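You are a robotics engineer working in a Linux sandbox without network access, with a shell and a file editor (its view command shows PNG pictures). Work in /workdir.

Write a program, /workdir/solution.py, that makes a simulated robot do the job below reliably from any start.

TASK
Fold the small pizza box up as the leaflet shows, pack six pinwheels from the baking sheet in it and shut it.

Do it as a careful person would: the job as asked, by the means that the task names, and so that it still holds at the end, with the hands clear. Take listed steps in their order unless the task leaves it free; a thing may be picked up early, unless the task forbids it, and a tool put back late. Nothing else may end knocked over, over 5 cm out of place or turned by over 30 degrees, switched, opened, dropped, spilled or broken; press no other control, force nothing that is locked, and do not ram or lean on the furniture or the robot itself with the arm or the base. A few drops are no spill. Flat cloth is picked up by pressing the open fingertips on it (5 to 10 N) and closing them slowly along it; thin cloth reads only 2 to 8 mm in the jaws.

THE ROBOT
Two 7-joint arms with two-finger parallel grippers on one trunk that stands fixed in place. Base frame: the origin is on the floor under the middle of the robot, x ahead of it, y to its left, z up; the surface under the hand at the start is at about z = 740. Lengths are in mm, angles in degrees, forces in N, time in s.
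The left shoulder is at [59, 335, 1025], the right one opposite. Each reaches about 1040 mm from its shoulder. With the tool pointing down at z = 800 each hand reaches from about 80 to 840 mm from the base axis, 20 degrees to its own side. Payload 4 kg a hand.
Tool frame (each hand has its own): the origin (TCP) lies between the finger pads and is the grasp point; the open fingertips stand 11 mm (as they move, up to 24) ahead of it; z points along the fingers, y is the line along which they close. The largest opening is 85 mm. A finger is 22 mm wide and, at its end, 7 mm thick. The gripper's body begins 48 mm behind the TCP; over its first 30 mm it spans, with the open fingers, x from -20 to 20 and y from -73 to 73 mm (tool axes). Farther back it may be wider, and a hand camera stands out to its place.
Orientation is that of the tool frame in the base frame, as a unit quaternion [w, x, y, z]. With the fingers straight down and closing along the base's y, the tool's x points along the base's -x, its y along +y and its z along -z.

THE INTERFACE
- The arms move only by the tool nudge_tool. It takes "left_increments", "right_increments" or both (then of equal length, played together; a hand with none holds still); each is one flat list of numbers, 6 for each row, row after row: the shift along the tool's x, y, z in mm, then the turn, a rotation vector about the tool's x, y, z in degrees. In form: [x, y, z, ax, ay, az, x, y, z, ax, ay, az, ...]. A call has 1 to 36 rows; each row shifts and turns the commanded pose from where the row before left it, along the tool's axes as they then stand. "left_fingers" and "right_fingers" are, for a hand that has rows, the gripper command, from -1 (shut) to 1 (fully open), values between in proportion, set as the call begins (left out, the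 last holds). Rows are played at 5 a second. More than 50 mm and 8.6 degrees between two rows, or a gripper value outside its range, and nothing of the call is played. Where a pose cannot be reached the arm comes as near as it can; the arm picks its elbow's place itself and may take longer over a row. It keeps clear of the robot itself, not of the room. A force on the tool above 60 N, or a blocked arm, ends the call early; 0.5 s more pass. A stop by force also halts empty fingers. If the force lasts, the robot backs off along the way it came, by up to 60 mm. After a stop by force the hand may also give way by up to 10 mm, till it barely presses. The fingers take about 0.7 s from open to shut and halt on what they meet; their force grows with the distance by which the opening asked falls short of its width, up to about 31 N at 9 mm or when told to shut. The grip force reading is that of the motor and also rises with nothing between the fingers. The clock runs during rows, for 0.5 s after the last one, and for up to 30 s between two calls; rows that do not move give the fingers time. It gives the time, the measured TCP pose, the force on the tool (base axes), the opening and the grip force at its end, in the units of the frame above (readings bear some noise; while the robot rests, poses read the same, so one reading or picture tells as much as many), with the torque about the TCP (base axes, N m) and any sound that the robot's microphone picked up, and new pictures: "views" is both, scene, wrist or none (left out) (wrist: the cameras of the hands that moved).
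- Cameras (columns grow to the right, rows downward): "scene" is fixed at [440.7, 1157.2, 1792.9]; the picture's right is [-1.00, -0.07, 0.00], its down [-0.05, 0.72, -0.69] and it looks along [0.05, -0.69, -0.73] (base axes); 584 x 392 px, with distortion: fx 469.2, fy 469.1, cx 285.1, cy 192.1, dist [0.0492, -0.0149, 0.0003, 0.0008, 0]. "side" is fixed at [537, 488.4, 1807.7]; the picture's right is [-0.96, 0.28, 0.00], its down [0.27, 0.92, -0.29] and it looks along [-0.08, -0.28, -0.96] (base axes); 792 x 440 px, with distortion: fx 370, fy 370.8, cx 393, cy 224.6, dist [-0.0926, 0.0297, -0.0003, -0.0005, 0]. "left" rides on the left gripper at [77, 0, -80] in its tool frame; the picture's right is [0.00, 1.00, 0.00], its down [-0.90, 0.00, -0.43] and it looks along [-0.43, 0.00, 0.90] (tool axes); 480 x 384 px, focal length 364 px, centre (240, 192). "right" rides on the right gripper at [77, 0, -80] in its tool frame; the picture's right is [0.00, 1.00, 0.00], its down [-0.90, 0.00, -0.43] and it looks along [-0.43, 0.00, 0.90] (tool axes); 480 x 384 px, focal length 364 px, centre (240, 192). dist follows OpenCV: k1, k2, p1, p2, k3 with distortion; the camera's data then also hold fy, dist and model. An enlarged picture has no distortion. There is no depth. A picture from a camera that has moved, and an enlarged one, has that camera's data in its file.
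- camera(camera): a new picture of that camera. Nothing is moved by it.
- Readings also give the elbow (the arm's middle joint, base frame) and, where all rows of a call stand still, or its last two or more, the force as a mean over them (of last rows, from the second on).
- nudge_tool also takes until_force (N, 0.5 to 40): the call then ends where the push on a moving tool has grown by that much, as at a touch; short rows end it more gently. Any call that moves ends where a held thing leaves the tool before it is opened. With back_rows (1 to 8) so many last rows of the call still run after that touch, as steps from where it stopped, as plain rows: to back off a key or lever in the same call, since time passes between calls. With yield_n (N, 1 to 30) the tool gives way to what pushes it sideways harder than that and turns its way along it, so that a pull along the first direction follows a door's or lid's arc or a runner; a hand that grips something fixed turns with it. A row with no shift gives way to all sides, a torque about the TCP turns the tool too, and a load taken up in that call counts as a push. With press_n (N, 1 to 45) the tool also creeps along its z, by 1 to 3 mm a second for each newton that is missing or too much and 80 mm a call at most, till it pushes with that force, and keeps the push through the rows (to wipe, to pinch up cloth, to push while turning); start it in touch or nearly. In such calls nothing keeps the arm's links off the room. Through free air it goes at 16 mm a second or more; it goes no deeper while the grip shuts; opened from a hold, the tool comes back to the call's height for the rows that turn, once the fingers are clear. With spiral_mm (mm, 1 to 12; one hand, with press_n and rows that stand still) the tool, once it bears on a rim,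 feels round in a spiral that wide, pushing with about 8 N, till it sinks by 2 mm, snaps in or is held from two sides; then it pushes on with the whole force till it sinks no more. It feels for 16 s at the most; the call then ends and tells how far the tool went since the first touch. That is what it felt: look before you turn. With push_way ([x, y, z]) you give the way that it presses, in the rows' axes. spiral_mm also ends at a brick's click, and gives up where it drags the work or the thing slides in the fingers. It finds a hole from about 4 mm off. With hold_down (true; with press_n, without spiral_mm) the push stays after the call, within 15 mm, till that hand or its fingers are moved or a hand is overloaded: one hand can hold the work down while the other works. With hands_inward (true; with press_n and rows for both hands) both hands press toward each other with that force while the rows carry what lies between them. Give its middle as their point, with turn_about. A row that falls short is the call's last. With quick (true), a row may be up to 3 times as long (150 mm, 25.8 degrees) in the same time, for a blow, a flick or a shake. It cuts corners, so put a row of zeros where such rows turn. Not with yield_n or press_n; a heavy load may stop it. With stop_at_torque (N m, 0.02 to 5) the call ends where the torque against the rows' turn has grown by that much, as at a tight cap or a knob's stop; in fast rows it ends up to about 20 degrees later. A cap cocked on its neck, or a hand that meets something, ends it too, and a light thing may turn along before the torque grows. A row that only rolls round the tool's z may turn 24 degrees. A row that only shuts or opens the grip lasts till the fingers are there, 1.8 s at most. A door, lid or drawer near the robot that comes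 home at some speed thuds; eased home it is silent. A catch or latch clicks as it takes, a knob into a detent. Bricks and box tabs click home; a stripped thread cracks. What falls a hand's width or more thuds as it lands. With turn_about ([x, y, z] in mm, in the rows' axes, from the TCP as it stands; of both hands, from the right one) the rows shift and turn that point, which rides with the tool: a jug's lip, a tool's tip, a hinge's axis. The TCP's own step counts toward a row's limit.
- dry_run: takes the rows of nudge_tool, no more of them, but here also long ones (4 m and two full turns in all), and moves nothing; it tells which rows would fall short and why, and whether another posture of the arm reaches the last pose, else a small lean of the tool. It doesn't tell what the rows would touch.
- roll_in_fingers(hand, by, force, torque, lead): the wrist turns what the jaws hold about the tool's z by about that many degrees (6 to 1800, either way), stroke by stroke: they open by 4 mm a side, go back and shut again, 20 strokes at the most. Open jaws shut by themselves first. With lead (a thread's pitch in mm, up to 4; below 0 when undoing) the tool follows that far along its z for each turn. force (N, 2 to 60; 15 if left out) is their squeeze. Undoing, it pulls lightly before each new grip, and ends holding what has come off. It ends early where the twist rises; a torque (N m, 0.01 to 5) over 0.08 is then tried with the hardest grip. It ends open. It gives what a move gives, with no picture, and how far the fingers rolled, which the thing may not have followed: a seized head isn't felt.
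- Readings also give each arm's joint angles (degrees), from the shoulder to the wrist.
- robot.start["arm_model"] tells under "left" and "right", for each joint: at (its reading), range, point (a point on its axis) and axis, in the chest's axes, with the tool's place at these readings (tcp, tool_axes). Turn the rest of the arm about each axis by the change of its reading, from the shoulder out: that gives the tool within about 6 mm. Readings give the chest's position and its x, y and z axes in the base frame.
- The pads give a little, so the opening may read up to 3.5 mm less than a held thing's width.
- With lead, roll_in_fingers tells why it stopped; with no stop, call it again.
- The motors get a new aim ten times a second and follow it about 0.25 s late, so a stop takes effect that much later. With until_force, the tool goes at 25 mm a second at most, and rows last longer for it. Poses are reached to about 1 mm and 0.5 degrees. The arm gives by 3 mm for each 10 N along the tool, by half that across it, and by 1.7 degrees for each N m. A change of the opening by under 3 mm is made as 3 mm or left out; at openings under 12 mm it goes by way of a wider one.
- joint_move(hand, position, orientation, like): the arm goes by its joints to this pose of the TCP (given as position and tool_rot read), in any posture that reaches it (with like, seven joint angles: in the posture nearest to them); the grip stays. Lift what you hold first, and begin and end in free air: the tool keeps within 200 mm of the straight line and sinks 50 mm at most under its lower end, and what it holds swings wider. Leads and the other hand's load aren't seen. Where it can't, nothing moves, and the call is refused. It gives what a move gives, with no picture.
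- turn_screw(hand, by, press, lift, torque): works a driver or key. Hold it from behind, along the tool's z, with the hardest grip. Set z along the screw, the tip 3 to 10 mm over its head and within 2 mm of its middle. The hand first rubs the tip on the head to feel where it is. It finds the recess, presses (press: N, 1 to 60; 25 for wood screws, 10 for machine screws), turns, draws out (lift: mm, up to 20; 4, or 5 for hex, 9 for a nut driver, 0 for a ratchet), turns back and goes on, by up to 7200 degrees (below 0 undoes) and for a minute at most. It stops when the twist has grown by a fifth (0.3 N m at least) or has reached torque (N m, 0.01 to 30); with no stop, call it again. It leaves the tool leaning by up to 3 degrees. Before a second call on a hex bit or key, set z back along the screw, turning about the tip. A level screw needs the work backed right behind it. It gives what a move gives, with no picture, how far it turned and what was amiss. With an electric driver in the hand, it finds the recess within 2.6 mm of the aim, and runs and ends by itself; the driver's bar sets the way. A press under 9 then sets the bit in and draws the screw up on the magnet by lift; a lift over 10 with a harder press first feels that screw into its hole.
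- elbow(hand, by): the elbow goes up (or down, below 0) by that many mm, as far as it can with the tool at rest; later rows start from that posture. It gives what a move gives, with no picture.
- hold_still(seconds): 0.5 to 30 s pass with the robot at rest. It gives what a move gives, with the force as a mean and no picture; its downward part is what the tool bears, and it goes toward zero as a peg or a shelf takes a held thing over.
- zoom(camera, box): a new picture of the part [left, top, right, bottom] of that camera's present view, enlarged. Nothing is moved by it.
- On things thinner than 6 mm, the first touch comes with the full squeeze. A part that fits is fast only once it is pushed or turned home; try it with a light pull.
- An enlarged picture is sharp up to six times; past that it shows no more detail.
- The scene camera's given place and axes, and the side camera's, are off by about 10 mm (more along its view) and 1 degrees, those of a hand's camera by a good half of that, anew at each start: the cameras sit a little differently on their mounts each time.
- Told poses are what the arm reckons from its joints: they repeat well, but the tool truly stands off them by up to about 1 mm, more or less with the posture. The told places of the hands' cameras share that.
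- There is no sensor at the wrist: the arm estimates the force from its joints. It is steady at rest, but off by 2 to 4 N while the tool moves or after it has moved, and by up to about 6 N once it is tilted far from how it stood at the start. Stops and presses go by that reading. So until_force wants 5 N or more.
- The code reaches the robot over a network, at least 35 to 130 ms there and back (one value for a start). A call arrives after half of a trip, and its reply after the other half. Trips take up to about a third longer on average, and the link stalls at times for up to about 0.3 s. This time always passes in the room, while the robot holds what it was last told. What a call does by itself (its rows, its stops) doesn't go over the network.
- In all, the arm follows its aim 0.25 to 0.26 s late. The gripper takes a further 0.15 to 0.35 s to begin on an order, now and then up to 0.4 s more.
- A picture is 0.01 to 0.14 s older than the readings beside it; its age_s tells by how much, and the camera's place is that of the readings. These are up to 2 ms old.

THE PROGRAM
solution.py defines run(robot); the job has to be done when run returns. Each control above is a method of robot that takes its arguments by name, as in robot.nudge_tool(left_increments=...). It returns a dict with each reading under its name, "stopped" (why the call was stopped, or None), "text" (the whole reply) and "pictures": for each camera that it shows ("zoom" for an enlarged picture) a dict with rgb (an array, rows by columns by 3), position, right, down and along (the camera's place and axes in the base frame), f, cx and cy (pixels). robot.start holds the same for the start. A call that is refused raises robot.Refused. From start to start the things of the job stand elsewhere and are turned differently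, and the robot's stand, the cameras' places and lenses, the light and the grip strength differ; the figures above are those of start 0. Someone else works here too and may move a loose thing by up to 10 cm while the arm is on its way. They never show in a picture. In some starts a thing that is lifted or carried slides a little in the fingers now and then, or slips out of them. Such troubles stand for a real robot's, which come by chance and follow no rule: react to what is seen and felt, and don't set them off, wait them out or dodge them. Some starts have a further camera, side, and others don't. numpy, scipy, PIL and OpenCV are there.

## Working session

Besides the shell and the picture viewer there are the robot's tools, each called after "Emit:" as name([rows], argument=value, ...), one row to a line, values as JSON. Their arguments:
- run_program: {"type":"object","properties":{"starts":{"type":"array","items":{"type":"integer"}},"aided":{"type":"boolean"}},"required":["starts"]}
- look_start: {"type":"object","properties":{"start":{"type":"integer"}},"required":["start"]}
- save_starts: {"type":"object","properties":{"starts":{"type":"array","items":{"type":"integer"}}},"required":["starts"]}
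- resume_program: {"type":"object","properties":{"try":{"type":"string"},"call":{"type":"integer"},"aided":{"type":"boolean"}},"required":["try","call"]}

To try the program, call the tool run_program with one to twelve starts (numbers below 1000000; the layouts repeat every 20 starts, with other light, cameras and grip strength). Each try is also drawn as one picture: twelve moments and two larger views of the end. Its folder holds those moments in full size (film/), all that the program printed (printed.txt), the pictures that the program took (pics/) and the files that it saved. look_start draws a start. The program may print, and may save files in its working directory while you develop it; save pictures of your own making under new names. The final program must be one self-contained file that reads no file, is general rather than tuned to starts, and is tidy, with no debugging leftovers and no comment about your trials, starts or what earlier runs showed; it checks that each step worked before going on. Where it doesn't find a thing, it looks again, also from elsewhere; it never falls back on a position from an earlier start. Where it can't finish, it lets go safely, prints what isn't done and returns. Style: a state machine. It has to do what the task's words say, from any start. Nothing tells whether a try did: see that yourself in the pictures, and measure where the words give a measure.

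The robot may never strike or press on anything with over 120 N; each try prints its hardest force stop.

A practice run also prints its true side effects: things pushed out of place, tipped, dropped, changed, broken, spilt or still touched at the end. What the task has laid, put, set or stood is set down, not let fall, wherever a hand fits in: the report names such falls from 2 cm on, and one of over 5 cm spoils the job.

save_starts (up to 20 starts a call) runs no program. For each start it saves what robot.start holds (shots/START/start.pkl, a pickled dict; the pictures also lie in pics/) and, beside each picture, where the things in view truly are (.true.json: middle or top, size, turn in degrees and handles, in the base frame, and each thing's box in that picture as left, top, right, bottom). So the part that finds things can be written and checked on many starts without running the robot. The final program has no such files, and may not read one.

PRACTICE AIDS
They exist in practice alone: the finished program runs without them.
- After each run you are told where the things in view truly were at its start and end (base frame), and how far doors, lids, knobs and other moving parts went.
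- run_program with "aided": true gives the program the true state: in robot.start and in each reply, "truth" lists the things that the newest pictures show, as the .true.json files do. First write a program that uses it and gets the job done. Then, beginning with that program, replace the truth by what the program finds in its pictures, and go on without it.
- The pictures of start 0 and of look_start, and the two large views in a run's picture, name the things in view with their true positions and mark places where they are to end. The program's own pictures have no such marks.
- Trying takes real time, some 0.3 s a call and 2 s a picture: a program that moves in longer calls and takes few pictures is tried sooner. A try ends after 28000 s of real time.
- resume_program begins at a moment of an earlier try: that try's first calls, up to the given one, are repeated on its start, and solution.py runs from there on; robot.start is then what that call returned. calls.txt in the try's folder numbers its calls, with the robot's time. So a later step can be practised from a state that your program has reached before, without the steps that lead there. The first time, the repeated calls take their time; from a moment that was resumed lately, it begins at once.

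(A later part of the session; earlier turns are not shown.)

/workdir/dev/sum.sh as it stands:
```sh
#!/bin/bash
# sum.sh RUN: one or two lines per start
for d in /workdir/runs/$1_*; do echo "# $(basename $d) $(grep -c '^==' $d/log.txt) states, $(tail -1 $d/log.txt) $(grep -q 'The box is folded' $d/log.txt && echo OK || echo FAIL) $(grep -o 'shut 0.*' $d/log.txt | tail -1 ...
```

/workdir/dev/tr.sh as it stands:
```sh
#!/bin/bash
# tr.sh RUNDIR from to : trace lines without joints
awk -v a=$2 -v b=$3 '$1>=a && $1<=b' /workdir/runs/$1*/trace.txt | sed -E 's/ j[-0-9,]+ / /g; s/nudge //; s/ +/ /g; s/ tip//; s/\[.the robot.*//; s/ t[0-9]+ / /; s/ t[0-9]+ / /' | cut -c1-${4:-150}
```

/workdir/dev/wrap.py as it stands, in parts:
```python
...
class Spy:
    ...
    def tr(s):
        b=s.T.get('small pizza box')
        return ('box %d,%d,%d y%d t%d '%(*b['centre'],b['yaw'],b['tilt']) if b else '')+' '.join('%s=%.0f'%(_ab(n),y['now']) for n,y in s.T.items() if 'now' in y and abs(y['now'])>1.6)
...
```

```bash
cd /workdir; dev/sum.sh 072; echo; sed -n '/== lift_front/,$p' runs/072_start33/log.txt | cut -c1-130 | tail -24; sed -n '/== fold_back_wall/,$p' runs/072_start37/log.txt | cut -c1-130 | head -24
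```

```text
# 072_start21 15 states, end call 557 t985 real1376 OK 0.65 LID=90/92
# 072_start30 15 states, end call 586 t1072 real1434 OK 0.58 LID=90/92
# 072_start33 9 states, end call 246 t503 real729 FAIL 
roll_front_wall: the inner wall did not go down
roll_front_wall: the right hand did not get where it was sent
letting go: the right hand did not get where it was sent
roll_front_wall: the right hand did not get where it was sent
letting go: a pose was out of reach
letting go: the right hand did not get where it was sent
Not done: roll front wall and the steps after it.
# 072_start34 15 states, end call 596 t1054 real1437 OK 0.70 LID=90/92
 f4.6 f5.4 f2.7 f5.0 f4.9# 072_start36 16 states, end call 610 t1085 real1454 OK 0.68 LID=90/92
roll_front_wall: the inner wall did not go down
# 072_start37 13 states, end call 364 t726 real1085 FAIL 
fold_lid_edges: a pose was out of reach
fold_lid_edges: a pose was out of reach
fold_lid_edges: a pose was out of reach
Not done: fold lid edges and the steps after it.
# 072_start38 15 states, end call 556 t973 real1335 OK 0.72 LID=90/91
 f3.0 f2.7# 072_start39 17 states, end call 645 t1210 real1725 OK 0.59 LID=90/91
fold_lid_edges: the near wing does not stay folded
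fold_lid_edges: the near wing does not stay folded

== lift_front_wall call 143 t290 real400
 v23 c149 r 0.90 0.38 441.5 186.1 -1.6 d(-2 0 -1) FW=-0/0 WT=2/?
 v25 c164 r 0.89 0.39 441.6 186.7 -1.6 d(-1 1 -1) FW=0/0 WT=9/?
 v27 c177 r 0.87 0.48 442.1 187.3 -1.7 d(-1 1 -1) FW=0/1 WT=56/?
 v29 c192 r 0.87 0.45 442.1 187.9 -1.7 d(-1 1 0) FW=18/18 WT=57/?
== roll_front_wall call 192 t393 real582
roll_front_wall: the inner wall did not go down
 v30 c217 l 0.72 0.92 441.9 187.8 -1.5 d(-1 -0 1) IW=1/53
== roll_front_wall call 217 t442 real660
roll_front_wall: the right hand did not get where it was sent
letting go: the right hand did not get where it was sent
 v31 c232 l 0.72 0.92 442.6 186.9 -1.5 d(-1 -0 1) WT=60/54 IW=2/54
== roll_front_wall call 232 t474 real697
roll_front_wall: the right hand did not get where it was sent
letting go: a pose was out of reach
letting go: the right hand did not get where it was sent
Not done: roll front wall and the steps after it.
end call 246 t503 real729
== fold_back_wall call 258 t509 real808
 v36 c263 l 0.88 0.29 388.0 230.5 2.7 d(1 -1 1) WT=85/89 BW=-0/?
 v37 c275 l 0.91 0.36 391.7 136.7 3.0 d(1 -0 0) BW=29/?
== fold_lid_edges call 275 t550 real856
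 v38 c282 l 0.92 0.37 391.7 136.4 3.1 d(1 -1 0) FW=1/?
  stop 289 stopped in row 9 (left hand): the held thing left the tool; the commanded pose is now the measured one
 v39 c295 l 0.90 0.41 390.7 136.8 3.6 d(1 -0 -0) FW=65/?
 v40 c298 l 0.91 0.41 390.8 136.3 3.6 d(1 -1 -0) NW=2/?
  stop 306 stopped in row 9 (left hand): the held thing left the tool; the commanded pose is now the measured one
 v41 c312 l 0.87 0.47 390.5 137.1 3.4 d(1 -1 0) NW=67/?
 v42 c315 l 0.87 0.46 390.1 136.9 3.4 d(0 -1 0) FLA=-1/?
fold_lid_edges: a pose was out of reach
 v43 c323 l 0.88 0.33 390.5 137.0 3.7 d(0 0 1)
== fold_lid_edges call 323 t663 real1018
 v44 c330 l 0.85 0.47 389.2 136.8 3.8 d(0 -1 -0) FW=66/?
 v45 c333 l 0.87 0.46 389.1 136.5 3.9 d(0 -2 -0) NW=67/?
 v46 c336 l 0.88 0.45 389.3 136.6 3.9 d(0 -1 -0) FLA=-0/?
fold_lid_edges: a pose was out of reach
 v47 c344 l 0.90 0.31 389.7 137.0 4.1 d(1 -0 0)
== fold_lid_edges call 344 t695 real1051
 v48 c351 l 0.87 0.46 388.1 136.1 4.3 d(0 -1 0) FW=66/?
 v49 c354 l 0.87 0.47 388.1 136.2 4.4 d(0 -1 0) NW=67/?
 v50 c357 l 0.88 0.47 388.0 136.1 4.3 d(-0 -1 0) FLA=-0/?
fold_lid_edges: a pose was out of reach
```

```bash
cd /workdir && cat > dev/t2.sh <<'E'
#!/bin/bash
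/workdir/dev/tr.sh $1 $2 $3 260 | sed -E 's/box [-0-9,]+ y[-0-9]+//; s/ (NS|NBE|FBE)=[-0-9]+//g' | cut -c1-${4:-110}
E
chmod +x dev/t2.sh; dev/t2.sh 072_start33 200 211; echo; dev/t2.sh 072_start33 223 227; c=$(grep -o "== roll_front_wall call [0-9]*" runs/072_start36/log.txt | head -1 | awk '{print $4}'); echo; dev/t2.sh 072_start36 $((c+8)) $((c+18));  c=$(grep -o "== roll_front_wall call [0-9]*" runs/072_start38/log.txt | head -1 | awk '{print $4}'); echo; dev/t2.sh 072_start38 $((c+9)) $((c+16))
```

```text
200 r -0.1 -96.7 54.3 F -1 -5 4 g36.9 f1 e1  WT=53 FW=85 FS=80 NFE=90 FFE=92 
201 r -0.1 -85.3 30.0 F -3 -3 12 g39.1 f5 e6  WT=99 IW=29 FW=91 FS=91 NFE=93 FFE=93 
202 r 0.4 -89.6 28.3 F -2 -8 11 g26.7 f7 e6  WT=98 IW=41 FW=91 FS=91 NFE=93 FFE=93 
203 r 0.7 -94.4 24.9 F -2 1 10 g26.0 f4 e5  WT=99 IW=57 FW=91 FS=91 NFE=92 FFE=92 
204 r 0.7 -94.6 24.7 F -2 -2 10 g24.8 f24 e5  WT=97 IW=60 FW=91 FS=91 NFE=91 FFE=91 
205 r 0.5 -94.6 24.7 F -1 1 8 g24.8 f24 e5  WT=95 IW=62 FW=90 FS=91 NFE=91 FFE=91 
206 r 0.8 -94.7 25.4 F -2 -1 8 g21.7 f26 e4  WT=91 IW=68 FW=91 FS=91 NFE=92 FFE=91 
207 r 0.7 -94.7 26.5 F -2 -2 10 g18.0 f29 e4  WT=83 IW=80 FW=91 FS=91 NFE=92 FFE=91 
208 r 0.8 -95.7 26.9 F -2 -3 12 g14.9 f20 e4  WT=76 IW=92 FW=90 FS=89 NFE=90 FFE=90 
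209 r 0.5 -96.3 26.9 F 1 -1 6 g13.9 f18 e3  WT=76 IW=93 FW=89 FS=88 NFE=90 FFE=90 
210 l 25.7 20.4 49.3 F 0 -3 0 g0.0 f21 e19  WT=76 IW=94 FW=89 NFE=90 FFE=90 FS=88 
211 l 25.7 20.6 280.4 F 0 -3 -1 g0.0 f21 e0  WT=76 IW=94 FW=89 NFE=90 FFE=90 FS=88 

223 r -0.3 -124.7 103.7 F -1 1 2 g76.0 f0 e4  FS=84 IW=53 WT=58 FW=52 NFE=83 FFE=83 
224 r 0.4 -112.3 29.7 F -3 6 24 g81.5 f14 e16  WT=50 IW=71 FW=58 FS=90 NFE=89 FFE=89 
225 l 29.3 19.8 48.5 F 2 -3 -2 g0.0 f17 e20  WT=50 IW=72 FW=58 NFE=88 FFE=88 FS=90 
226 l 28.7 19.5 280.3 F 2 -3 1 g0.0 f17 e1  WT=50 IW=72 FW=58 NFE=88 FFE=88 FS=90 
227 r 0.4 -116.9 27.3 F -4 3 24 g86.8 f2 e5  WT=48 IW=73 FW=58 NFE=89 FFE=89 FS=90 

209 r 0.6 -97.4 53.5 F -3 -3 -5 g36.7 f2 e2  WT=53 IW=4 FW=83 FS=80 FFE=88 NFE=89 
210 r 0.6 -84.8 30.2 F -2 1 8 g40.2 f5 e7  WT=99 IW=26 FW=91 FS=91 FFE=93 NFE=93 
211 r 1.0 -87.3 27.4 F -3 -6 9 g30.8 f10 e4  WT=98 IW=36 FW=91 FS=91 FFE=92 NFE=92 
212 r 0.2 -94.2 22.8 F 0 -0 -0 g26.9 f6 e3  WT=98 IW=58 FW=90 FS=91 FFE=90 NFE=90 ['stopped in row 8 (right ha
213 r 0.2 -93.6 23.2 F 1 1 5 g28.1 f2 e4  WT=98 IW=55 FW=90 FS=91 FFE=90 NFE=90 
214 r 0.1 -94.6 23.3 F 0 -2 7 g26.1 f20 e4  WT=97 IW=60 FW=90 FS=91 FFE=90 NFE=90 
215 r 0.1 -94.7 23.4 F 2 -0 6 g25.7 f20 e4  WT=96 IW=61 FW=90 FS=91 FFE=90 NFE=90 
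216 r 0.3 -93.9 24.2 F -0 -3 7 g23.0 f19 e3  WT=96 IW=61 FW=90 FS=91 FFE=90 NFE=90 
217 r 0.3 -93.5 24.9 F 0 -3 3 g20.7 f18 e3  WT=96 IW=61 FW=90 FS=91 FFE=90 NFE=90 
218 r 0.1 -93.8 25.4 F 0 -3 4 g18.7 f16 e2  WT=96 IW=63 FW=90 FS=90 FFE=90 NFE=90 
219 r 0.1 -94.5 25.7 F 1 -1 5 g17.9 f21 e2  WT=96 IW=64 FW=89 FS=90 FFE=90 NFE=90 

201 r 0.4 -84.3 34.5 F -4 -2 15 g40.7 f9 e11  WT=84 IW=35 FW=91 FS=92 FFE=99 NFE=99 
202 r 0.5 -88.6 30.2 F -5 -8 11 g29.2 f7 e7  WT=99 IW=38 FW=91 FS=91 FFE=93 NFE=93 
203 r -1.0 -92.4 22.9 F 0 2 -2 g28.3 f4 e4  WT=98 IW=53 FW=90 FS=91 FFE=90 NFE=90 ['stopped in row 6 (right ha
204 r -0.8 -94.6 22.3 F -2 3 5 g27.9 f2 e3  WT=98 IW=57 FW=90 FS=91 NFE=90 FFE=90 
205 r -0.7 -94.9 22.8 F -3 0 5 g25.2 f22 e3  WT=91 IW=68 FW=90 FS=91 FFE=90 NFE=90 
206 r -0.7 -95.2 22.9 F -4 1 4 g24.4 f20 e3  WT=88 IW=72 FW=90 FS=91 FFE=90 NFE=90 
207 r -0.7 -95.7 23.8 F -5 -3 6 g19.5 f20 e3  WT=79 IW=86 FW=90 FS=91 FFE=90 NFE=90 
208 r -0.5 -96.7 24.0 F -1 -3 4 g14.7 f24 e2  WT=72 IW=98 FW=91 FS=91 FFE=92 NFE=92 
```

```bash
cd /workdir && grep -E "^31[5-9] " runs/072_start37/trace.txt | sed -E 's/box.*\[/[/' | cut -c1-330; sed -n '/== fold_lid_edges/,/== pack/p' runs/072_start39/log.txt | cut -c1-110; grep -o -E "^[0-9]+ .*NW=[0-9]+" runs/072_start39/trace.txt | awk '{print $1":"$NF}' | awk -F: '$2!=p{printf "%s ",$0} {p=$2}' | cut -c1-400
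```

```text
315 camer t646  box 390,138,742 y3 t0 WT=88 IW=93 FW=90 NFE=90 FFE=90 NS=89 FS=89 
316 nudge t650 l tip 0.4 348.0 313.9 F -1 0 -0 g70.3 f0 e148 j-175,-41,-85,87,-44,118,66  ['left hand out of reach, approached as far as the arm can: row 11 (row 11: joint 1, 6 at its end (1 is at the shoulder); short by 7.0 mm and 4.0 degrees)']
317 nudge t652 l tip 0.4 348.0 313.9 F -1 0 -0 g85.2 f0 e0 j-175,-41,-85,87,-44,118,66  box 390,138,742 y3 t0 WT=88 IW=93 FW=90 NFE=90 FFE=90 NS=89 FS=89 
318 nudge t653 r tip 0.3 -98.3 23.3 F -2 -0 -1 g29.3 f0 e1 j20,54,-47,94,47,54,98  box 390,137,741 y3 t0 WT=87 IW=92 FW=89 NFE=90 FFE=90 NS=89 FS=89 
319 nudge t656 r tip 1.4 -97.4 279.1 F -1 -0 -2 g29.3 f0 e2 j18,37,-58,71,31,88,112  box 390,137,741 y3 t0 WT=87 IW=92 FW=89 FFE=90 NFE=90 FW=65 
== fold_lid_edges call 276 t546 real846
 v38 c283 l 0.88 0.41 437.0 123.0 -0.7 d(2 -1 0) FW=2/?
  stop 290 stopped in row 14 (left hand): the held thing left the tool; the commanded pose is now the measured
 v39 c296 l 0.86 0.45 436.7 122.7 -0.9 d(1 -1 0) FW=66/?
 v40 c299 l 0.86 0.44 436.7 122.5 -0.9 d(1 -2 0) NW=2/?
  stop 305 stopped in row 5 (left hand): the held thing left the tool; the commanded pose is now the measured 
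  stop 306 stopped in row 3 (left hand): the held thing left the tool; the commanded pose is now the measured 
 v41 c314 l 0.86 0.45 437.6 123.2 -1.2 d(2 -2 -0) NW=52/?
 v42 c327 l 0.85 0.43 437.5 123.2 -1.2 d(2 -2 -0) NW=55/?
fold_lid_edges: the near wing does not stay folded
 v43 c334 l 0.90 0.33 438.0 122.6 -1.0 d(2 -1 0)
== fold_lid_edges call 334 t695 real1059
 v44 c341 l 0.85 0.43 437.4 121.0 -1.1 d(1 -2 -0) FW=66/?
 v45 c344 l 0.85 0.43 437.4 120.8 -1.1 d(1 -2 -0) NW=55/?
 v46 c357 l 0.86 0.42 437.5 121.6 -1.1 d(2 -1 -0) NW=54/?
 v47 c370 l 0.86 0.40 437.5 120.9 -1.1 d(1 -2 -0) NW=55/?
fold_lid_edges: the near wing does not stay folded
 v48 c377 l 0.86 0.33 437.6 120.8 -0.8 d(2 -2 0)
== fold_lid_edges call 377 t809 real1217
 v49 c384 l 0.84 0.41 436.4 120.1 -0.5 d(1 -2 1) FW=66/?
 v50 c387 l 0.85 0.41 436.5 120.3 -0.4 d(1 -2 1) NW=54/?
 v51 c400 l 0.85 0.40 436.2 120.3 -0.4 d(1 -2 1) NW=60/?
 v52 c403 l 0.85 0.40 436.3 120.3 -0.4 d(1 -2 1) FLA=-4/?
 v53 c414 l 0.82 0.49 436.0 120.0 -0.5 d(1 -2 1) FLA=67/?
== pack call 416 t902 real1363
304:NW=102 305:NW=105 306:NW=60 307:NW=59 309:NW=58 310:NW=52 318:NW=18 319:NW=96 320:NW=104 322:NW=70 323:NW=59 331:NW=54 348:NW=20 349:NW=95 350:NW=104 352:NW=70 353:NW=59 360:NW=54 361:NW=22 362:NW=94 363:NW=102 365:NW=69 366:NW=58 374:NW=54 391:NW=3 392:NW=101 393:NW=110 395:NW=70 396:NW=59 605:NW=82 606:NW=87 639:NW=88 
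```

```bash
cd /workdir && for d in runs/072_start* runs/071*; do echo -n "$(basename $d | cut -c10-): "; grep -E "NW=1[01][0-9]" $d/trace.txt | head -2 | tail -1 | grep -o -E " g[0-9.]+ f[0-9]+|NW=[0-9]+" | tr '\n' ' '; sed -n '/== fold_lid_edges/,/== pack/p' $d/log.txt | grep -o -E " (FW|NW|FLA)=[4-9][0-9]/" | head -3| tr -d '\n'; echo; done; for r in 072_start37 072_start34; do c=$(grep -o "== fold_lid_edges call [0-9]*" runs/$r/log.txt | head -1 | awk '{print $4}'); echo $r; awk -v c=$c '$1>c-18 && $1<c+46 && $4=="l"' runs/$r/trace.txt | sed -E 's/^([0-9]+) .* j([-0-9]+),([-0-9]+),([-0-9]+),.*/\1:\2,\3,\4/' | awk -F: '$2!=p{printf "%s ",$0} {p=$2}'; echo; done
```

```text
21:  g7.0 f5 NW=116  FW=69/ NW=56/ FLA=66/
30: NW=114  FW=69/ NW=66/ FLA=68/
33: 
34:  g6.8 f5 NW=116  FW=67/ NW=68/ FLA=67/
36:  g8.2 f4 NW=116  FW=64/ NW=68/ FLA=69/
37:  g7.2 f4 NW=117  FW=65/ NW=67/ FW=66/
38:  g7.1 f4 NW=104  FW=68/ NW=69/ FLA=69/
39:  g7.5 f9 NW=105  FW=66/ NW=52/ NW=55/
11:  g7.7 f4 NW=115  FW=66/ NW=66/ FLA=60/
3:  g7.2 f4 NW=116  FW=66/ NW=66/ FLA=69/
072_start37
261:-13,10,-34 262:-14,10,-34 264:9,28,-29 265:13,37,-24 266:14,37,-24 267:-77,78,-80 268:-82,94,-78 270:28,40,-19 272:24,21,-25 273:-0,2,2 280:-0,1,2 281:-0,2,2 283:-54,63,-12 284:-50,62,-14 286:-47,20,-36 287:-60,18,-47 289:-41,29,-30 290:-46,47,-27 292:-50,31,-29 293:-13,1,-11 294:-13,1,-12 296:-13,1,-11 299:-105,65,-118 300:-106,98,-101 301:-107,103,-97 303:-69,32,-70 304:-53,38,-58 306:-91,31,-85 307:-110,61,-87 309:-114,44,-106 310:-135,-3,-127 316:-175,-41,-85 
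072_start34
285:-14,13,-33 288:6,29,-30 289:11,37,-23 291:-70,75,-75 292:-74,89,-73 294:26,40,-19 296:21,20,-26 297:-3,7,2 307:-48,75,-20 308:-46,70,-20 310:-50,29,-43 311:-61,27,-51 313:-41,41,-35 314:-42,56,-33 316:-44,42,-35 317:-8,7,-4 323:-93,61,-106 324:-91,99,-106 325:-93,104,-102 327:-63,41,-72 328:-50,45,-61 330:-98,69,-90 332:-96,52,-102 333:-45,11,-51 339:-75,68,-65 340:-75,69,-65 342:1,46,-28 344:-47,29,-49 
```

```bash
cd /workdir && t() { dev/tr.sh $1 $2 $3 400 | sed -E 's/box [-0-9,]+ y[-0-9]+//; s/ (NS|NBE|FBE|FS|NFE|FFE|WT|IW|FW)=[-0-9]+//g' | cut -c1-110; }; t 072_start39 300 310; c=$(grep -E "NW=1[01][0-9]" runs/072_start21/trace.txt | head -1 | awk '{print $1}'); t 072_start21 $((c-3)) $((c+6)); c=$(grep -E "NW=1[01][0-9]" runs/072_start34/trace.txt | head -1 | awk '{print $1}'); t 072_start34 $((c-3)) $((c+5))
```

```text
300 l -119.1 362.9 299.6 F -1 -2 1 g70.5 f0 e1  
301 l -119.1 362.5 148.3 F 0 -1 3 g70.5 f0 e1  
302 l -120.2 279.2 101.8 F -1 -2 2 g70.5 f0 e0  
303 l -119.8 279.6 102.1 F -1 -2 2 g6.5 f0 e1  
304 l -83.2 237.2 151.4 F -3 -0 3 g6.8 f4 e2  NW=102 LID=3 
305 l -77.9 238.7 148.7 F -3 -2 -1 g7.5 f9 e3  NW=105 ['stopped in row 5 (left hand): the held thing left the 
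306 l -76.8 238.6 147.5 F -1 -2 -1 g10.5 f1 e0  NW=60 ['stopped in row 3 (left hand): the held thing left the 
307 l -77.0 238.6 147.5 F -1 -2 -1 g6.5 f0 e1  NW=59 
308 hold_  NW=59 
309 l -101.5 262.2 123.4 F 0 1 4 g6.5 f0 e1  NW=58 LID=-2 
310 l -101.5 261.3 123.2 F 0 -1 4 g22.5 f0 e0  NW=52 LID=-2 
303 l -119.4 361.2 149.1 F 2 1 4 g70.6 f0 e1  
304 l -119.8 279.4 102.0 F 2 0 3 g70.6 f0 e1  
305 l -119.7 279.7 102.1 F 2 0 3 g5.5 f0 e1  
306 l -83.1 235.9 150.3 F -1 2 6 g7.0 f6 e0  NW=101 LID=2 
307 l -77.4 238.2 147.8 F 0 4 5 g7.0 f5 e1  NW=116 LID=2 
308 hold_  NW=65 
309 l -77.7 237.0 148.0 F 2 2 2 g6.6 f0 e57  NW=65 ['stopped in row 1 (left hand): the held thing left the too
310 l -101.6 260.9 124.3 F 0 1 3 g6.6 f0 e1  NW=60 LID=-2 
311 l -101.8 260.4 124.3 F -0 0 3 g21.8 f0 e0  NW=55 LID=-2 
312 l -116.7 296.0 299.5 F 1 0 4 g21.8 f0 e1  
324 l -119.4 362.6 147.4 F -5 -0 3 g69.8 f0 e0  
325 l -119.5 279.9 101.9 F -6 -1 3 g69.8 f0 e1  
326 l -119.7 279.4 101.8 F -5 -0 4 g5.0 f0 e1  
327 l -83.3 237.2 149.8 F -5 2 3 g6.8 f5 e0  NW=102 LID=2 
328 l -77.2 239.0 147.5 F -3 -1 3 g6.8 f5 e1  NW=116 LID=2 
329 hold_  NW=116 LID=2 
330 l -101.8 261.4 123.1 F -1 0 3 g3.2 f1 e1  NW=69 
331 l -101.8 261.4 123.2 F -2 1 3 g22.0 f0 e1  NW=67 
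332 l -116.8 297.0 300.1 F -3 -1 2 g22.0 f0 e0  
```

```bash
cd /workdir && wc -l src/*.py && cat src/p0_head.py src/p2_hands.py
```

```text
  198 src/p0_head.py
  273 src/p1_vision.py
   65 src/p1b_table.py
   45 src/p1c_food.py
  249 src/p2_hands.py
  398 src/p3_fold.py
  434 src/p4_job.py
 1662 total
"""Fold the small pizza box, pack six pinwheels in it and shut it.

Lengths are in mm, angles in degrees.  The box frame has its origin on the
table under the middle of the box's floor; u points away from the robot, v
toward the lid and z up.  A hand's attitude is (lean toward u, lean toward v,
roll); at roll 0 its camera is on the robot's side and its jaws close along v.
A pose is a point followed by an attitude.
"""
import math
import re
from collections import Counter
from contextlib import suppress
from dataclasses import dataclass, field, replace
from itertools import permutations

import cv2
import numpy as np
from scipy.spatial.transform import Rotation

LEFT, RIGHT = "left", "right"
NEAR, FAR = -1, 1                 # the two sides of the box, as signs of u
TABLE_Z = 740.0


class Trouble(Exception):
    """A step did not turn out as it should."""


# ---------------------------------------------------------------- geometry

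def vec(*values):
    return np.array(values, float)


def sin(angle):
    return math.sin(math.radians(angle))


def cos(angle):
    return math.cos(math.radians(angle))


def unit(v):
    return v / np.linalg.norm(v, axis=-1, keepdims=True)


def about_z(angle):
    return np.array([[cos(angle), -sin(angle), 0], [sin(angle), cos(angle), 0], [0, 0, 1]])


def turned(rotation_vector):
    return cv2.Rodrigues(np.radians(np.asarray(rotation_vector, float)))[0]


def wrapped(angle):
    return (angle + 180) % 360 - 180


def heading(angle):
    """The direction that rises from +v by this angle."""
    return vec(0, cos(angle), sin(angle))


U, V, UP = np.eye(3)


@dataclass(frozen=True)
class Frame:
    """An upright frame that stands on the table."""
    x: float = 0.0
    y: float = 0.0
    yaw: float = 0.0
    z: float = TABLE_Z

    def world(self, points):
        return np.asarray(points, float) @ about_z(self.yaw).T + vec(self.x, self.y, self.z)

    def local(self, points):
        return (np.asarray(points, float) - vec(self.x, self.y, self.z)) @ about_z(self.yaw)

    def offset(self, other):
        """How far apart two placings of the box are, at its walls."""
        return math.hypot(self.x - other.x, self.y - other.y) + 2 * abs(wrapped(self.yaw - other.yaw))


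# ---------------------------------------------------------------- the blank

HALF_CARD = 1.5
SIDE_HINGE, SIDE_HEIGHT, EAR_HINGE = 96.5, 49.6, 98.2
FRONT_HINGE, TOP_HINGE, INNER_HINGE, INNER_EDGE = -101.6, -150.7, -157.3, -204.5
BACK_HINGE, LID_HINGE, FLAP_HINGE, WING_HINGE = 101.4, 150.5, 343.5, 92.7
WALL_HEIGHT, LID_LENGTH = LID_HINGE - BACK_HINGE, FLAP_HINGE - LID_HINGE
DOUBLE_WALL = -98.3               # middle of the locked front wall


@dataclass(frozen=True)
class Panel:
    """A piece of the blank as it lies flat: its hinge, its outline and its cut edges."""
    parent: str
    hinge: tuple
    outward: tuple
    outline: list
    cuts: list


def side_name(su):
    return "near side" if su == NEAR else "far side"


def ear_name(su, sv):
    return ("near " if su == NEAR else "far ") + ("front ear" if sv < 0 else "back ear")


def wing_name(su):
    return "near wing" if su == NEAR else "far wing"


def make_blank():
    def across(parent, hinge, sv, edge, cut_end=False):
        other = [(-u, v) for u, v in reversed(edge)]
        cuts = [edge + other] if cut_end else [edge, other]
        return Panel(parent, (0, hinge), (0, sv), edge + other, cuts)

    panels = {
        "floor": Panel("", (0, 0), (0, 1), [(su * SIDE_HINGE, v) for su, v in (
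            (1, FRONT_HINGE), (1, BACK_HINGE), (-1, BACK_HINGE), (-1, FRONT_HINGE))], []),
        "front wall": across("floor", FRONT_HINGE, -1, [(98.7, FRONT_HINGE), (98.7, TOP_HINGE)]),
        "wall top": across("front wall", TOP_HINGE, -1, [(94, TOP_HINGE), (94, INNER_HINGE)]),
        "inner wall": across("wall top", INNER_HINGE, -1, [
            (94, INNER_HINGE), (91, INNER_EDGE), (71, INNER_EDGE), (69, -207.5), (38.5, -207.5),
            (36.5, INNER_EDGE)], True),
        "back wall": across("floor", BACK_HINGE, 1, [(97.2, BACK_HINGE), (97.2, LID_HINGE)]),
        "lid": Panel("back wall", (0, LID_HINGE), (0, 1), [(su * WING_HINGE, v) for su, v in (
            (1, LID_HINGE), (1, FLAP_HINGE), (-1, FLAP_HINGE), (-1, LID_HINGE))], []),
        "flap": across("lid", FLAP_HINGE, 1, [(87.8, FLAP_HINGE), (76.3, 385.2)], True),
    }
    edge = SIDE_HINGE + SIDE_HEIGHT
    ears = {sv: [(u, sv * v) for u, v in ((100, EAR_HINGE), (100, end), (134.5, end), (145.4, end - 21),
                                          (145.4, EAR_HINGE))] for sv, end in ((-1, 158.2), (1, 156))}
    wing = [(WING_HINGE, 156.3), (101, 158.8), (108.5, 163.8), (116, 172.4), (124, 184.7), (133.5, 202.5),
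            (133.5, 321), (WING_HINGE, 338.5)]
    for su in (NEAR, FAR):
        def mirrored(points):
            return [(su * u, v) for u, v in points]
        side = mirrored([(SIDE_HINGE, -EAR_HINGE), (edge, -EAR_HINGE), (edge, EAR_HINGE),
                         (SIDE_HINGE, EAR_HINGE)])
        panels[side_name(su)] = Panel("floor", (su * SIDE_HINGE, 0), (su, 0), side, [side[1:3]])
        for sv, ear in ears.items():
            panels[ear_name(su, sv)] = Panel(side_name(su), (0, sv * EAR_HINGE), (0, sv),
                                             mirrored(ear), [mirrored(ear)])
        panels[wing_name(su)] = Panel("lid", (su * WING_HINGE, 0), (su, 0), mirrored(wing), [mirrored(wing)])
    return panels


BLANK = make_blank()


def fold(angles):
    """For each panel, the rotation and shift that take it from flat to its place in the box frame."""
    placed = {"": (np.eye(3), np.zeros(3))}
    for name, panel in BLANK.items():
        rotation, shift = placed[panel.parent]
        if angles.get(name):
            own = turned(angles[name] * vec(panel.outward[1], -panel.outward[0], 0))
            hinge = vec(*panel.hinge, HALF_CARD)
            rotation, shift = rotation @ own, shift + rotation @ (hinge - own @ hinge)
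        placed[name] = rotation, shift
    return placed


def inside(points, polygon):
    """Which of the 2-d points lie in the polygon."""
    a = np.asarray(polygon, float)
    b = np.roll(a, -1, axis=0)
    x, y = points[:, :1], points[:, 1:2]
    crossing = a[:, 0] + (y - a[:, 1]) * (b[:, 0] - a[:, 0]) / (b[:, 1] - a[:, 1] + 1e-9)
    return (((a[:, 1] > y) != (b[:, 1] > y)) & (x < crossing)).sum(axis=1) % 2 == 1


def sample_edges(spacing=5.0):
    """Points along the cut edges of the flat blank: panel, point and outward direction."""
    names, points, normals = [], [], []
    for name, panel in BLANK.items():
        for cut in panel.cuts:
            for a, b in zip(np.array(cut[:-1], float), np.array(cut[1:], float)):
                count = int(np.linalg.norm(b - a) / spacing)
                normal = unit(vec(b[1] - a[1], a[0] - b[0]))
                if inside(((a + b) / 2 + normal / 2)[None], panel.outline)[0]:
                    normal = -normal
                for k in range(count):
                    names.append(name)
                    points.append((*(a + (b - a) * (k + 1) / (count + 1)), HALF_CARD))
                    normals.append((*normal, 0))
    return np.array(names), np.array(points), np.array(normals)


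EDGE_PANEL, EDGE_POINT, EDGE_NORMAL = sample_edges()
EDGES_OF = {name: np.flatnonzero(EDGE_PANEL == name) for name in BLANK}


# ---------------------------------------------------------------- moving the hands

TCP, TIP = vec(0, 0, 0), vec(0, 0, 24)      # points of the tool: its origin, and the tip of the shut fingers
WIDE = 85.0
DOWN = np.diag([-1.0, 1.0, -1.0])
SHOULDER = {LEFT: vec(59, 335, 1025), RIGHT: vec(59, -335, 1025)}
WRIST, ARM_LENGTH = vec(0, 0, -310), 722.0  # the wrist as a point of the tool, and its reach from the shoulder
HOME = {LEFT: ([480, 170, 1080], [3, 26, -32, 76, 14, 82, 145]),          # the TCP's place and the joint angles
        RIGHT: ([480, -330, 1060], [-38, 35, -72, 84, 35, 83, 145])}


def orientation(attitude):
    return turned((-attitude[1], attitude[0], 0)) @ about_z(attitude[2]) @ DOWN


def attitude_of(rotation, near_roll):
    back = -rotation[:, 2]
    level = math.hypot(back[0], back[1])
    lean = back[:2] * math.degrees(math.atan2(level, back[2])) / max(level, 1e-9)
    rolled = turned((lean[1], -lean[0], 0)) @ rotation @ DOWN
    return vec(*lean, near_roll + wrapped(math.degrees(math.atan2(rolled[1, 0], rolled[0, 0])) - near_roll))


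def pose_along(point, forward, camera_side, near_roll):
    """The pose whose fingers point `forward`, with the camera toward `camera_side`."""
    z = unit(forward)
    x = unit(camera_side - z * (camera_side @ z))
    return vec(*point, *attitude_of(np.column_stack([x, np.cross(z, x), z]), near_roll))


def within_reach(hand, place, attitude, point):
    """The attitude, leant toward the shoulder as far as is needed to bring the tool's point to this place."""
    for _ in range(30):
        way = SHOULDER[hand] - place - orientation(attitude) @ (WRIST - point)
        if np.linalg.norm(way) <= ARM_LENGTH:
            break
        attitude = attitude + vec(*unit(way[:2]), 0)
    return attitude


def shifted(pose, du=0.0, dv=0.0, dz=0.0):
    return vec(*pose) + vec(du, dv, dz, 0, 0, 0)


def tip_depth(gap):
    """How far the fingertips stand ahead of the TCP: they swing on an arc as they open."""
    return 24 - 0.935 * (56.9 - math.sqrt(57.15 ** 2 - (gap / 2 - 4.9) ** 2))


def pad_edge(gap, roll, toward):
    """The inner edge of the fingertip that stands on this side, as a point of the tool."""
    return vec(0, gap / 2 * np.sign((about_z(roll) @ V)[:2] @ toward), tip_depth(gap))


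class Hands:
    """Moves both arms by poses given in `frame`, and keeps track of where they were sent."""

    def __init__(self, robot):
        self.robot, self.reply, self.frame = robot, robot.start, Frame()
        self.aim, self.holding, self.clicks = {}, set(), 0
        for hand in (LEFT, RIGHT):
            self.sync(hand, 0.0)

    def call(self, control, **arguments):
        try:
            reply = getattr(self.robot, control)(**arguments)
        except self.robot.Refused as refusal:
            raise Trouble(f"the robot refused a call ({refusal})") from None
        self.clicks += str(reply.get("heard")).count("click")
        self.reply = {**self.reply, **reply}
        return reply

    # readings

    def tool(self, hand):
        w, x, y, z = self.reply[hand + "_tool_rot"]
        return vec(*self.reply[hand + "_position"]), Rotation.from_quat([x, y, z, w]).as_matrix()

    def measured(self, hand, point=TIP):
        position, rotation = self.tool(hand)
        return self.frame.local(position + rotation @ point)

    def force(self, hand):
        return vec(*self.reply[hand + "_force"]) @ about_z(self.frame.yaw)

    def gap(self, hand):
        return self.reply[hand + "_finger_gap"]

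    def squeeze(self, hand):
        return self.reply[hand + "_finger_force"]

    def pose(self, hand, point=TIP):
        """The pose to which the hand was last sent."""
        position, attitude = self.aim[hand]
        return vec(*self.frame.local(position + orientation(attitude) @ point),
                   *(vec(*attitude[:2], 0) @ about_z(self.frame.yaw))[:2], attitude[2] - self.frame.yaw)

    def sync(self, hand, near_roll=None):
        """Take the measured pose as the commanded one, as after a stop or a press."""
        position, rotation = self.tool(hand)
        self.aim[hand] = position, attitude_of(rotation, self.aim[hand][1][2] if near_roll is None else near_roll)

    def balls(self):
        """Balls that cover both arms."""
        balls = []
        for hand in (LEFT, RIGHT):
            position, rotation = self.tool(hand)
            half, depth = self.gap(hand) / 2, tip_depth(self.gap(hand))
            parts = [((0, 0, -z), 48) for z in range(75, 311, 30)]
            for s in (-1, 1):
                parts += [((0, s * (half + 4), depth - 6), 14), ((0, s * (half + 7), depth - 22), 16),
                          ((0, s * (half + 14), depth - 42), 22), ((0, s * (30 + half / 3), -50), 28)]
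            balls += [(position + rotation @ vec(*at), radius) for at, radius in parts]
            balls.append((position + rotation @ vec(77, 0, -100), 32))
            wrist, elbow = position + rotation @ WRIST, vec(*self.reply[hand + "_elbow"])
            for a, b in ((wrist, elbow), (elbow, SHOULDER[hand])):
                balls += [(a + (b - a) * k / 8, 68) for k in range(9)]
        return balls

    # moves

    def rows(self, hand, start, poses, point, step, turn):
        """Aims, each within a row of the last, that carry the tool's point straight through the poses."""
        at, attitude = start[0] + orientation(start[1]) @ point, start[1]
        aims = []
        for pose in poses:
            goal = self.frame.world(pose[:3])
            final = about_z(self.frame.yaw) @ vec(*pose[3:5], 0) + vec(0, 0, pose[5] + self.frame.yaw)
            final = within_reach(hand, goal, final, point)
            swing = 1.03 * np.linalg.norm(final - attitude)
            way = np.linalg.norm(goal - at) + math.radians(swing) * np.linalg.norm(point) / 2
            count = max(1, math.ceil(max(way / step, swing / turn)))
            for k in range(1, count + 1):
                between = attitude + (final - attitude) * k / count
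                aims.append((at + (goal - at) * k / count - orientation(between) @ point, between))
            at, attitude = goal, final
        return aims

    def play(self, paths, gaps=None, contact=False, **options):
        """Play the aims of one or both hands.  Without `contact` they must be reached."""
        paths = {hand: list(path) for hand, path in paths.items()}
        options.update({hand + "_fingers": gap / 42.5 - 1 for hand, gap in (gaps or {}).items()})
        while any(paths.values()):
            count = min(36, max(map(len, paths.values())))
            for hand, path in paths.items():
                options[hand + "_increments"] = self.increments(hand, path, count)
            reply = self.call("nudge_tool", **options)
            stopped = reply["stopped"] or ("out of reach" in reply["text"] and "a pose was out of reach")
            if stopped:
                paths = self.after_stop(paths, stopped, options)
            else:
                paths = {hand: path[count:] for hand, path in paths.items()}
        for hand in paths:
            if not contact and np.linalg.norm(self.aim[hand][0] - self.tool(hand)[0]) > 15:
                self.sync(hand)
                raise Trouble(f"the {hand} hand did not get where it was sent")

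    def increments(self, hand, path, count):
        numbers = []
        for k in range(count):
            position, rotation = self.aim[hand][0], orientation(self.aim[hand][1])
            self.aim[hand] = path[min(k, len(path) - 1)] if path else self.aim[hand]
            numbers += list((self.aim[hand][0] - position) @ rotation)
            numbers += list(Rotation.from_matrix(rotation.T @ orientation(self.aim[hand][1])).as_rotvec(degrees=True))
        return [float(number) for number in numbers]

    def after_stop(self, paths, why, options):
        """What is left to play after a call was stopped."""
        for hand in paths:
            self.sync(hand)
        if "held thing left" in why:
            row = int(re.search(r"row (\d+)", why).group(1))
            left = {}
            for hand, path in paths.items():
                rest = path[min(row, len(path) - 1):] or [self.aim[hand]]
                left[hand] = [tuple(a + (b - a) * k / 3 for a, b in zip(self.aim[hand], rest[0]))
                              for k in (1, 2)] + rest
            return left
        if "until_force" not in options or "passed its limit" in why or "out of reach" in why:
            raise Trouble(why)
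        return {hand: [] for hand in paths}

    def go_home(self, hand):
        """Take up the posture whose range of wrist roll the strokes count on."""
        position, joints = HOME[hand]
        self.call("joint_move", hand=hand, position=position, orientation=[0, 0, 1, 0], like=joints)
        self.sync(hand, 0.0)

    def move(self, hand, *poses, point=TIP, step=40, turn=8, gap=None, **options):
        self.play({hand: self.rows(hand, self.aim[hand], poses, point, step, turn)},
                  None if gap is None else {hand: gap}, **options)

    def move_both(self, *pairs, step=10, turn=5):
        """Move the TCPs of both hands in step through (left, right) poses."""
        paths, ends = {LEFT: [], RIGHT: []}, dict(self.aim)
        for pair in pairs:
            parts = {hand: self.rows(hand, ends[hand], [pose], TCP, step, turn) for hand, pose in zip(paths, pair)}
            count = max(map(len, parts.values()))
            for hand, part in parts.items():
                paths[hand] += [tuple(a + (b - a) * k / count for a, b in zip(ends[hand], part[-1]))
                                for k in range(1, count + 1)]
                ends[hand] = part[-1]
        self.play(paths)

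    def stay(self, hand, rows, **options):
        self.play({hand: [self.aim[hand]] * rows}, contact=True, **options)

    def grip(self, hand, gap, rows=4):
        self.stay(hand, rows, gaps={hand: gap})

    def release(self, hand, gap):
        self.grip(hand, gap)
        self.sync(hand)

    def wait(self, seconds):
        self.call("hold_still", seconds=seconds)

    def way(self, hand, direction):
        """A direction of the frame in the tool's axes."""
        return [float(x) for x in about_z(self.frame.yaw) @ vec(*direction) @ orientation(self.aim[hand][1])]

    def touch(self, hand, point=TIP, depth=15):
        """Go down till the point touches; gives its height there."""
        position, attitude = self.aim[hand]
        self.move(hand, shifted(self.pose(hand, point), dz=-depth), point=point, step=1.5, until_force=6)
        if not self.reply["stopped"]:
            raise Trouble(f"the {hand} hand felt nothing under it")
        self.aim[hand] = vec(*position[:2], self.aim[hand][0][2]), attitude
        return self.pose(hand, point)[2]

    def hold_down(self, hand, pose, force):
        """Press the shut fingers on the card at this pose and leave them there."""
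        self.move(hand, shifted(pose, dz=130), gap=0)
        self.move(hand, shifted(pose, dz=10), step=20)
        self.touch(hand, depth=22)
        self.holding.add(hand)
        self.stay(hand, 10, press_n=force, hold_down=True, push_way=self.way(hand, -UP))

    def lift(self, hand, height):
        """Rise straight up, out of any press, till the fingertips are at least this high."""
        if hand in self.holding:
            self.holding.discard(hand)
            self.move(hand, shifted(self.pose(hand), dz=60), step=15, contact=True)
            self.sync(hand)
        pose = self.pose(hand)
        if pose[2] < height:
            self.move(hand, shifted(pose, dz=height - pose[2]), step=30)
```

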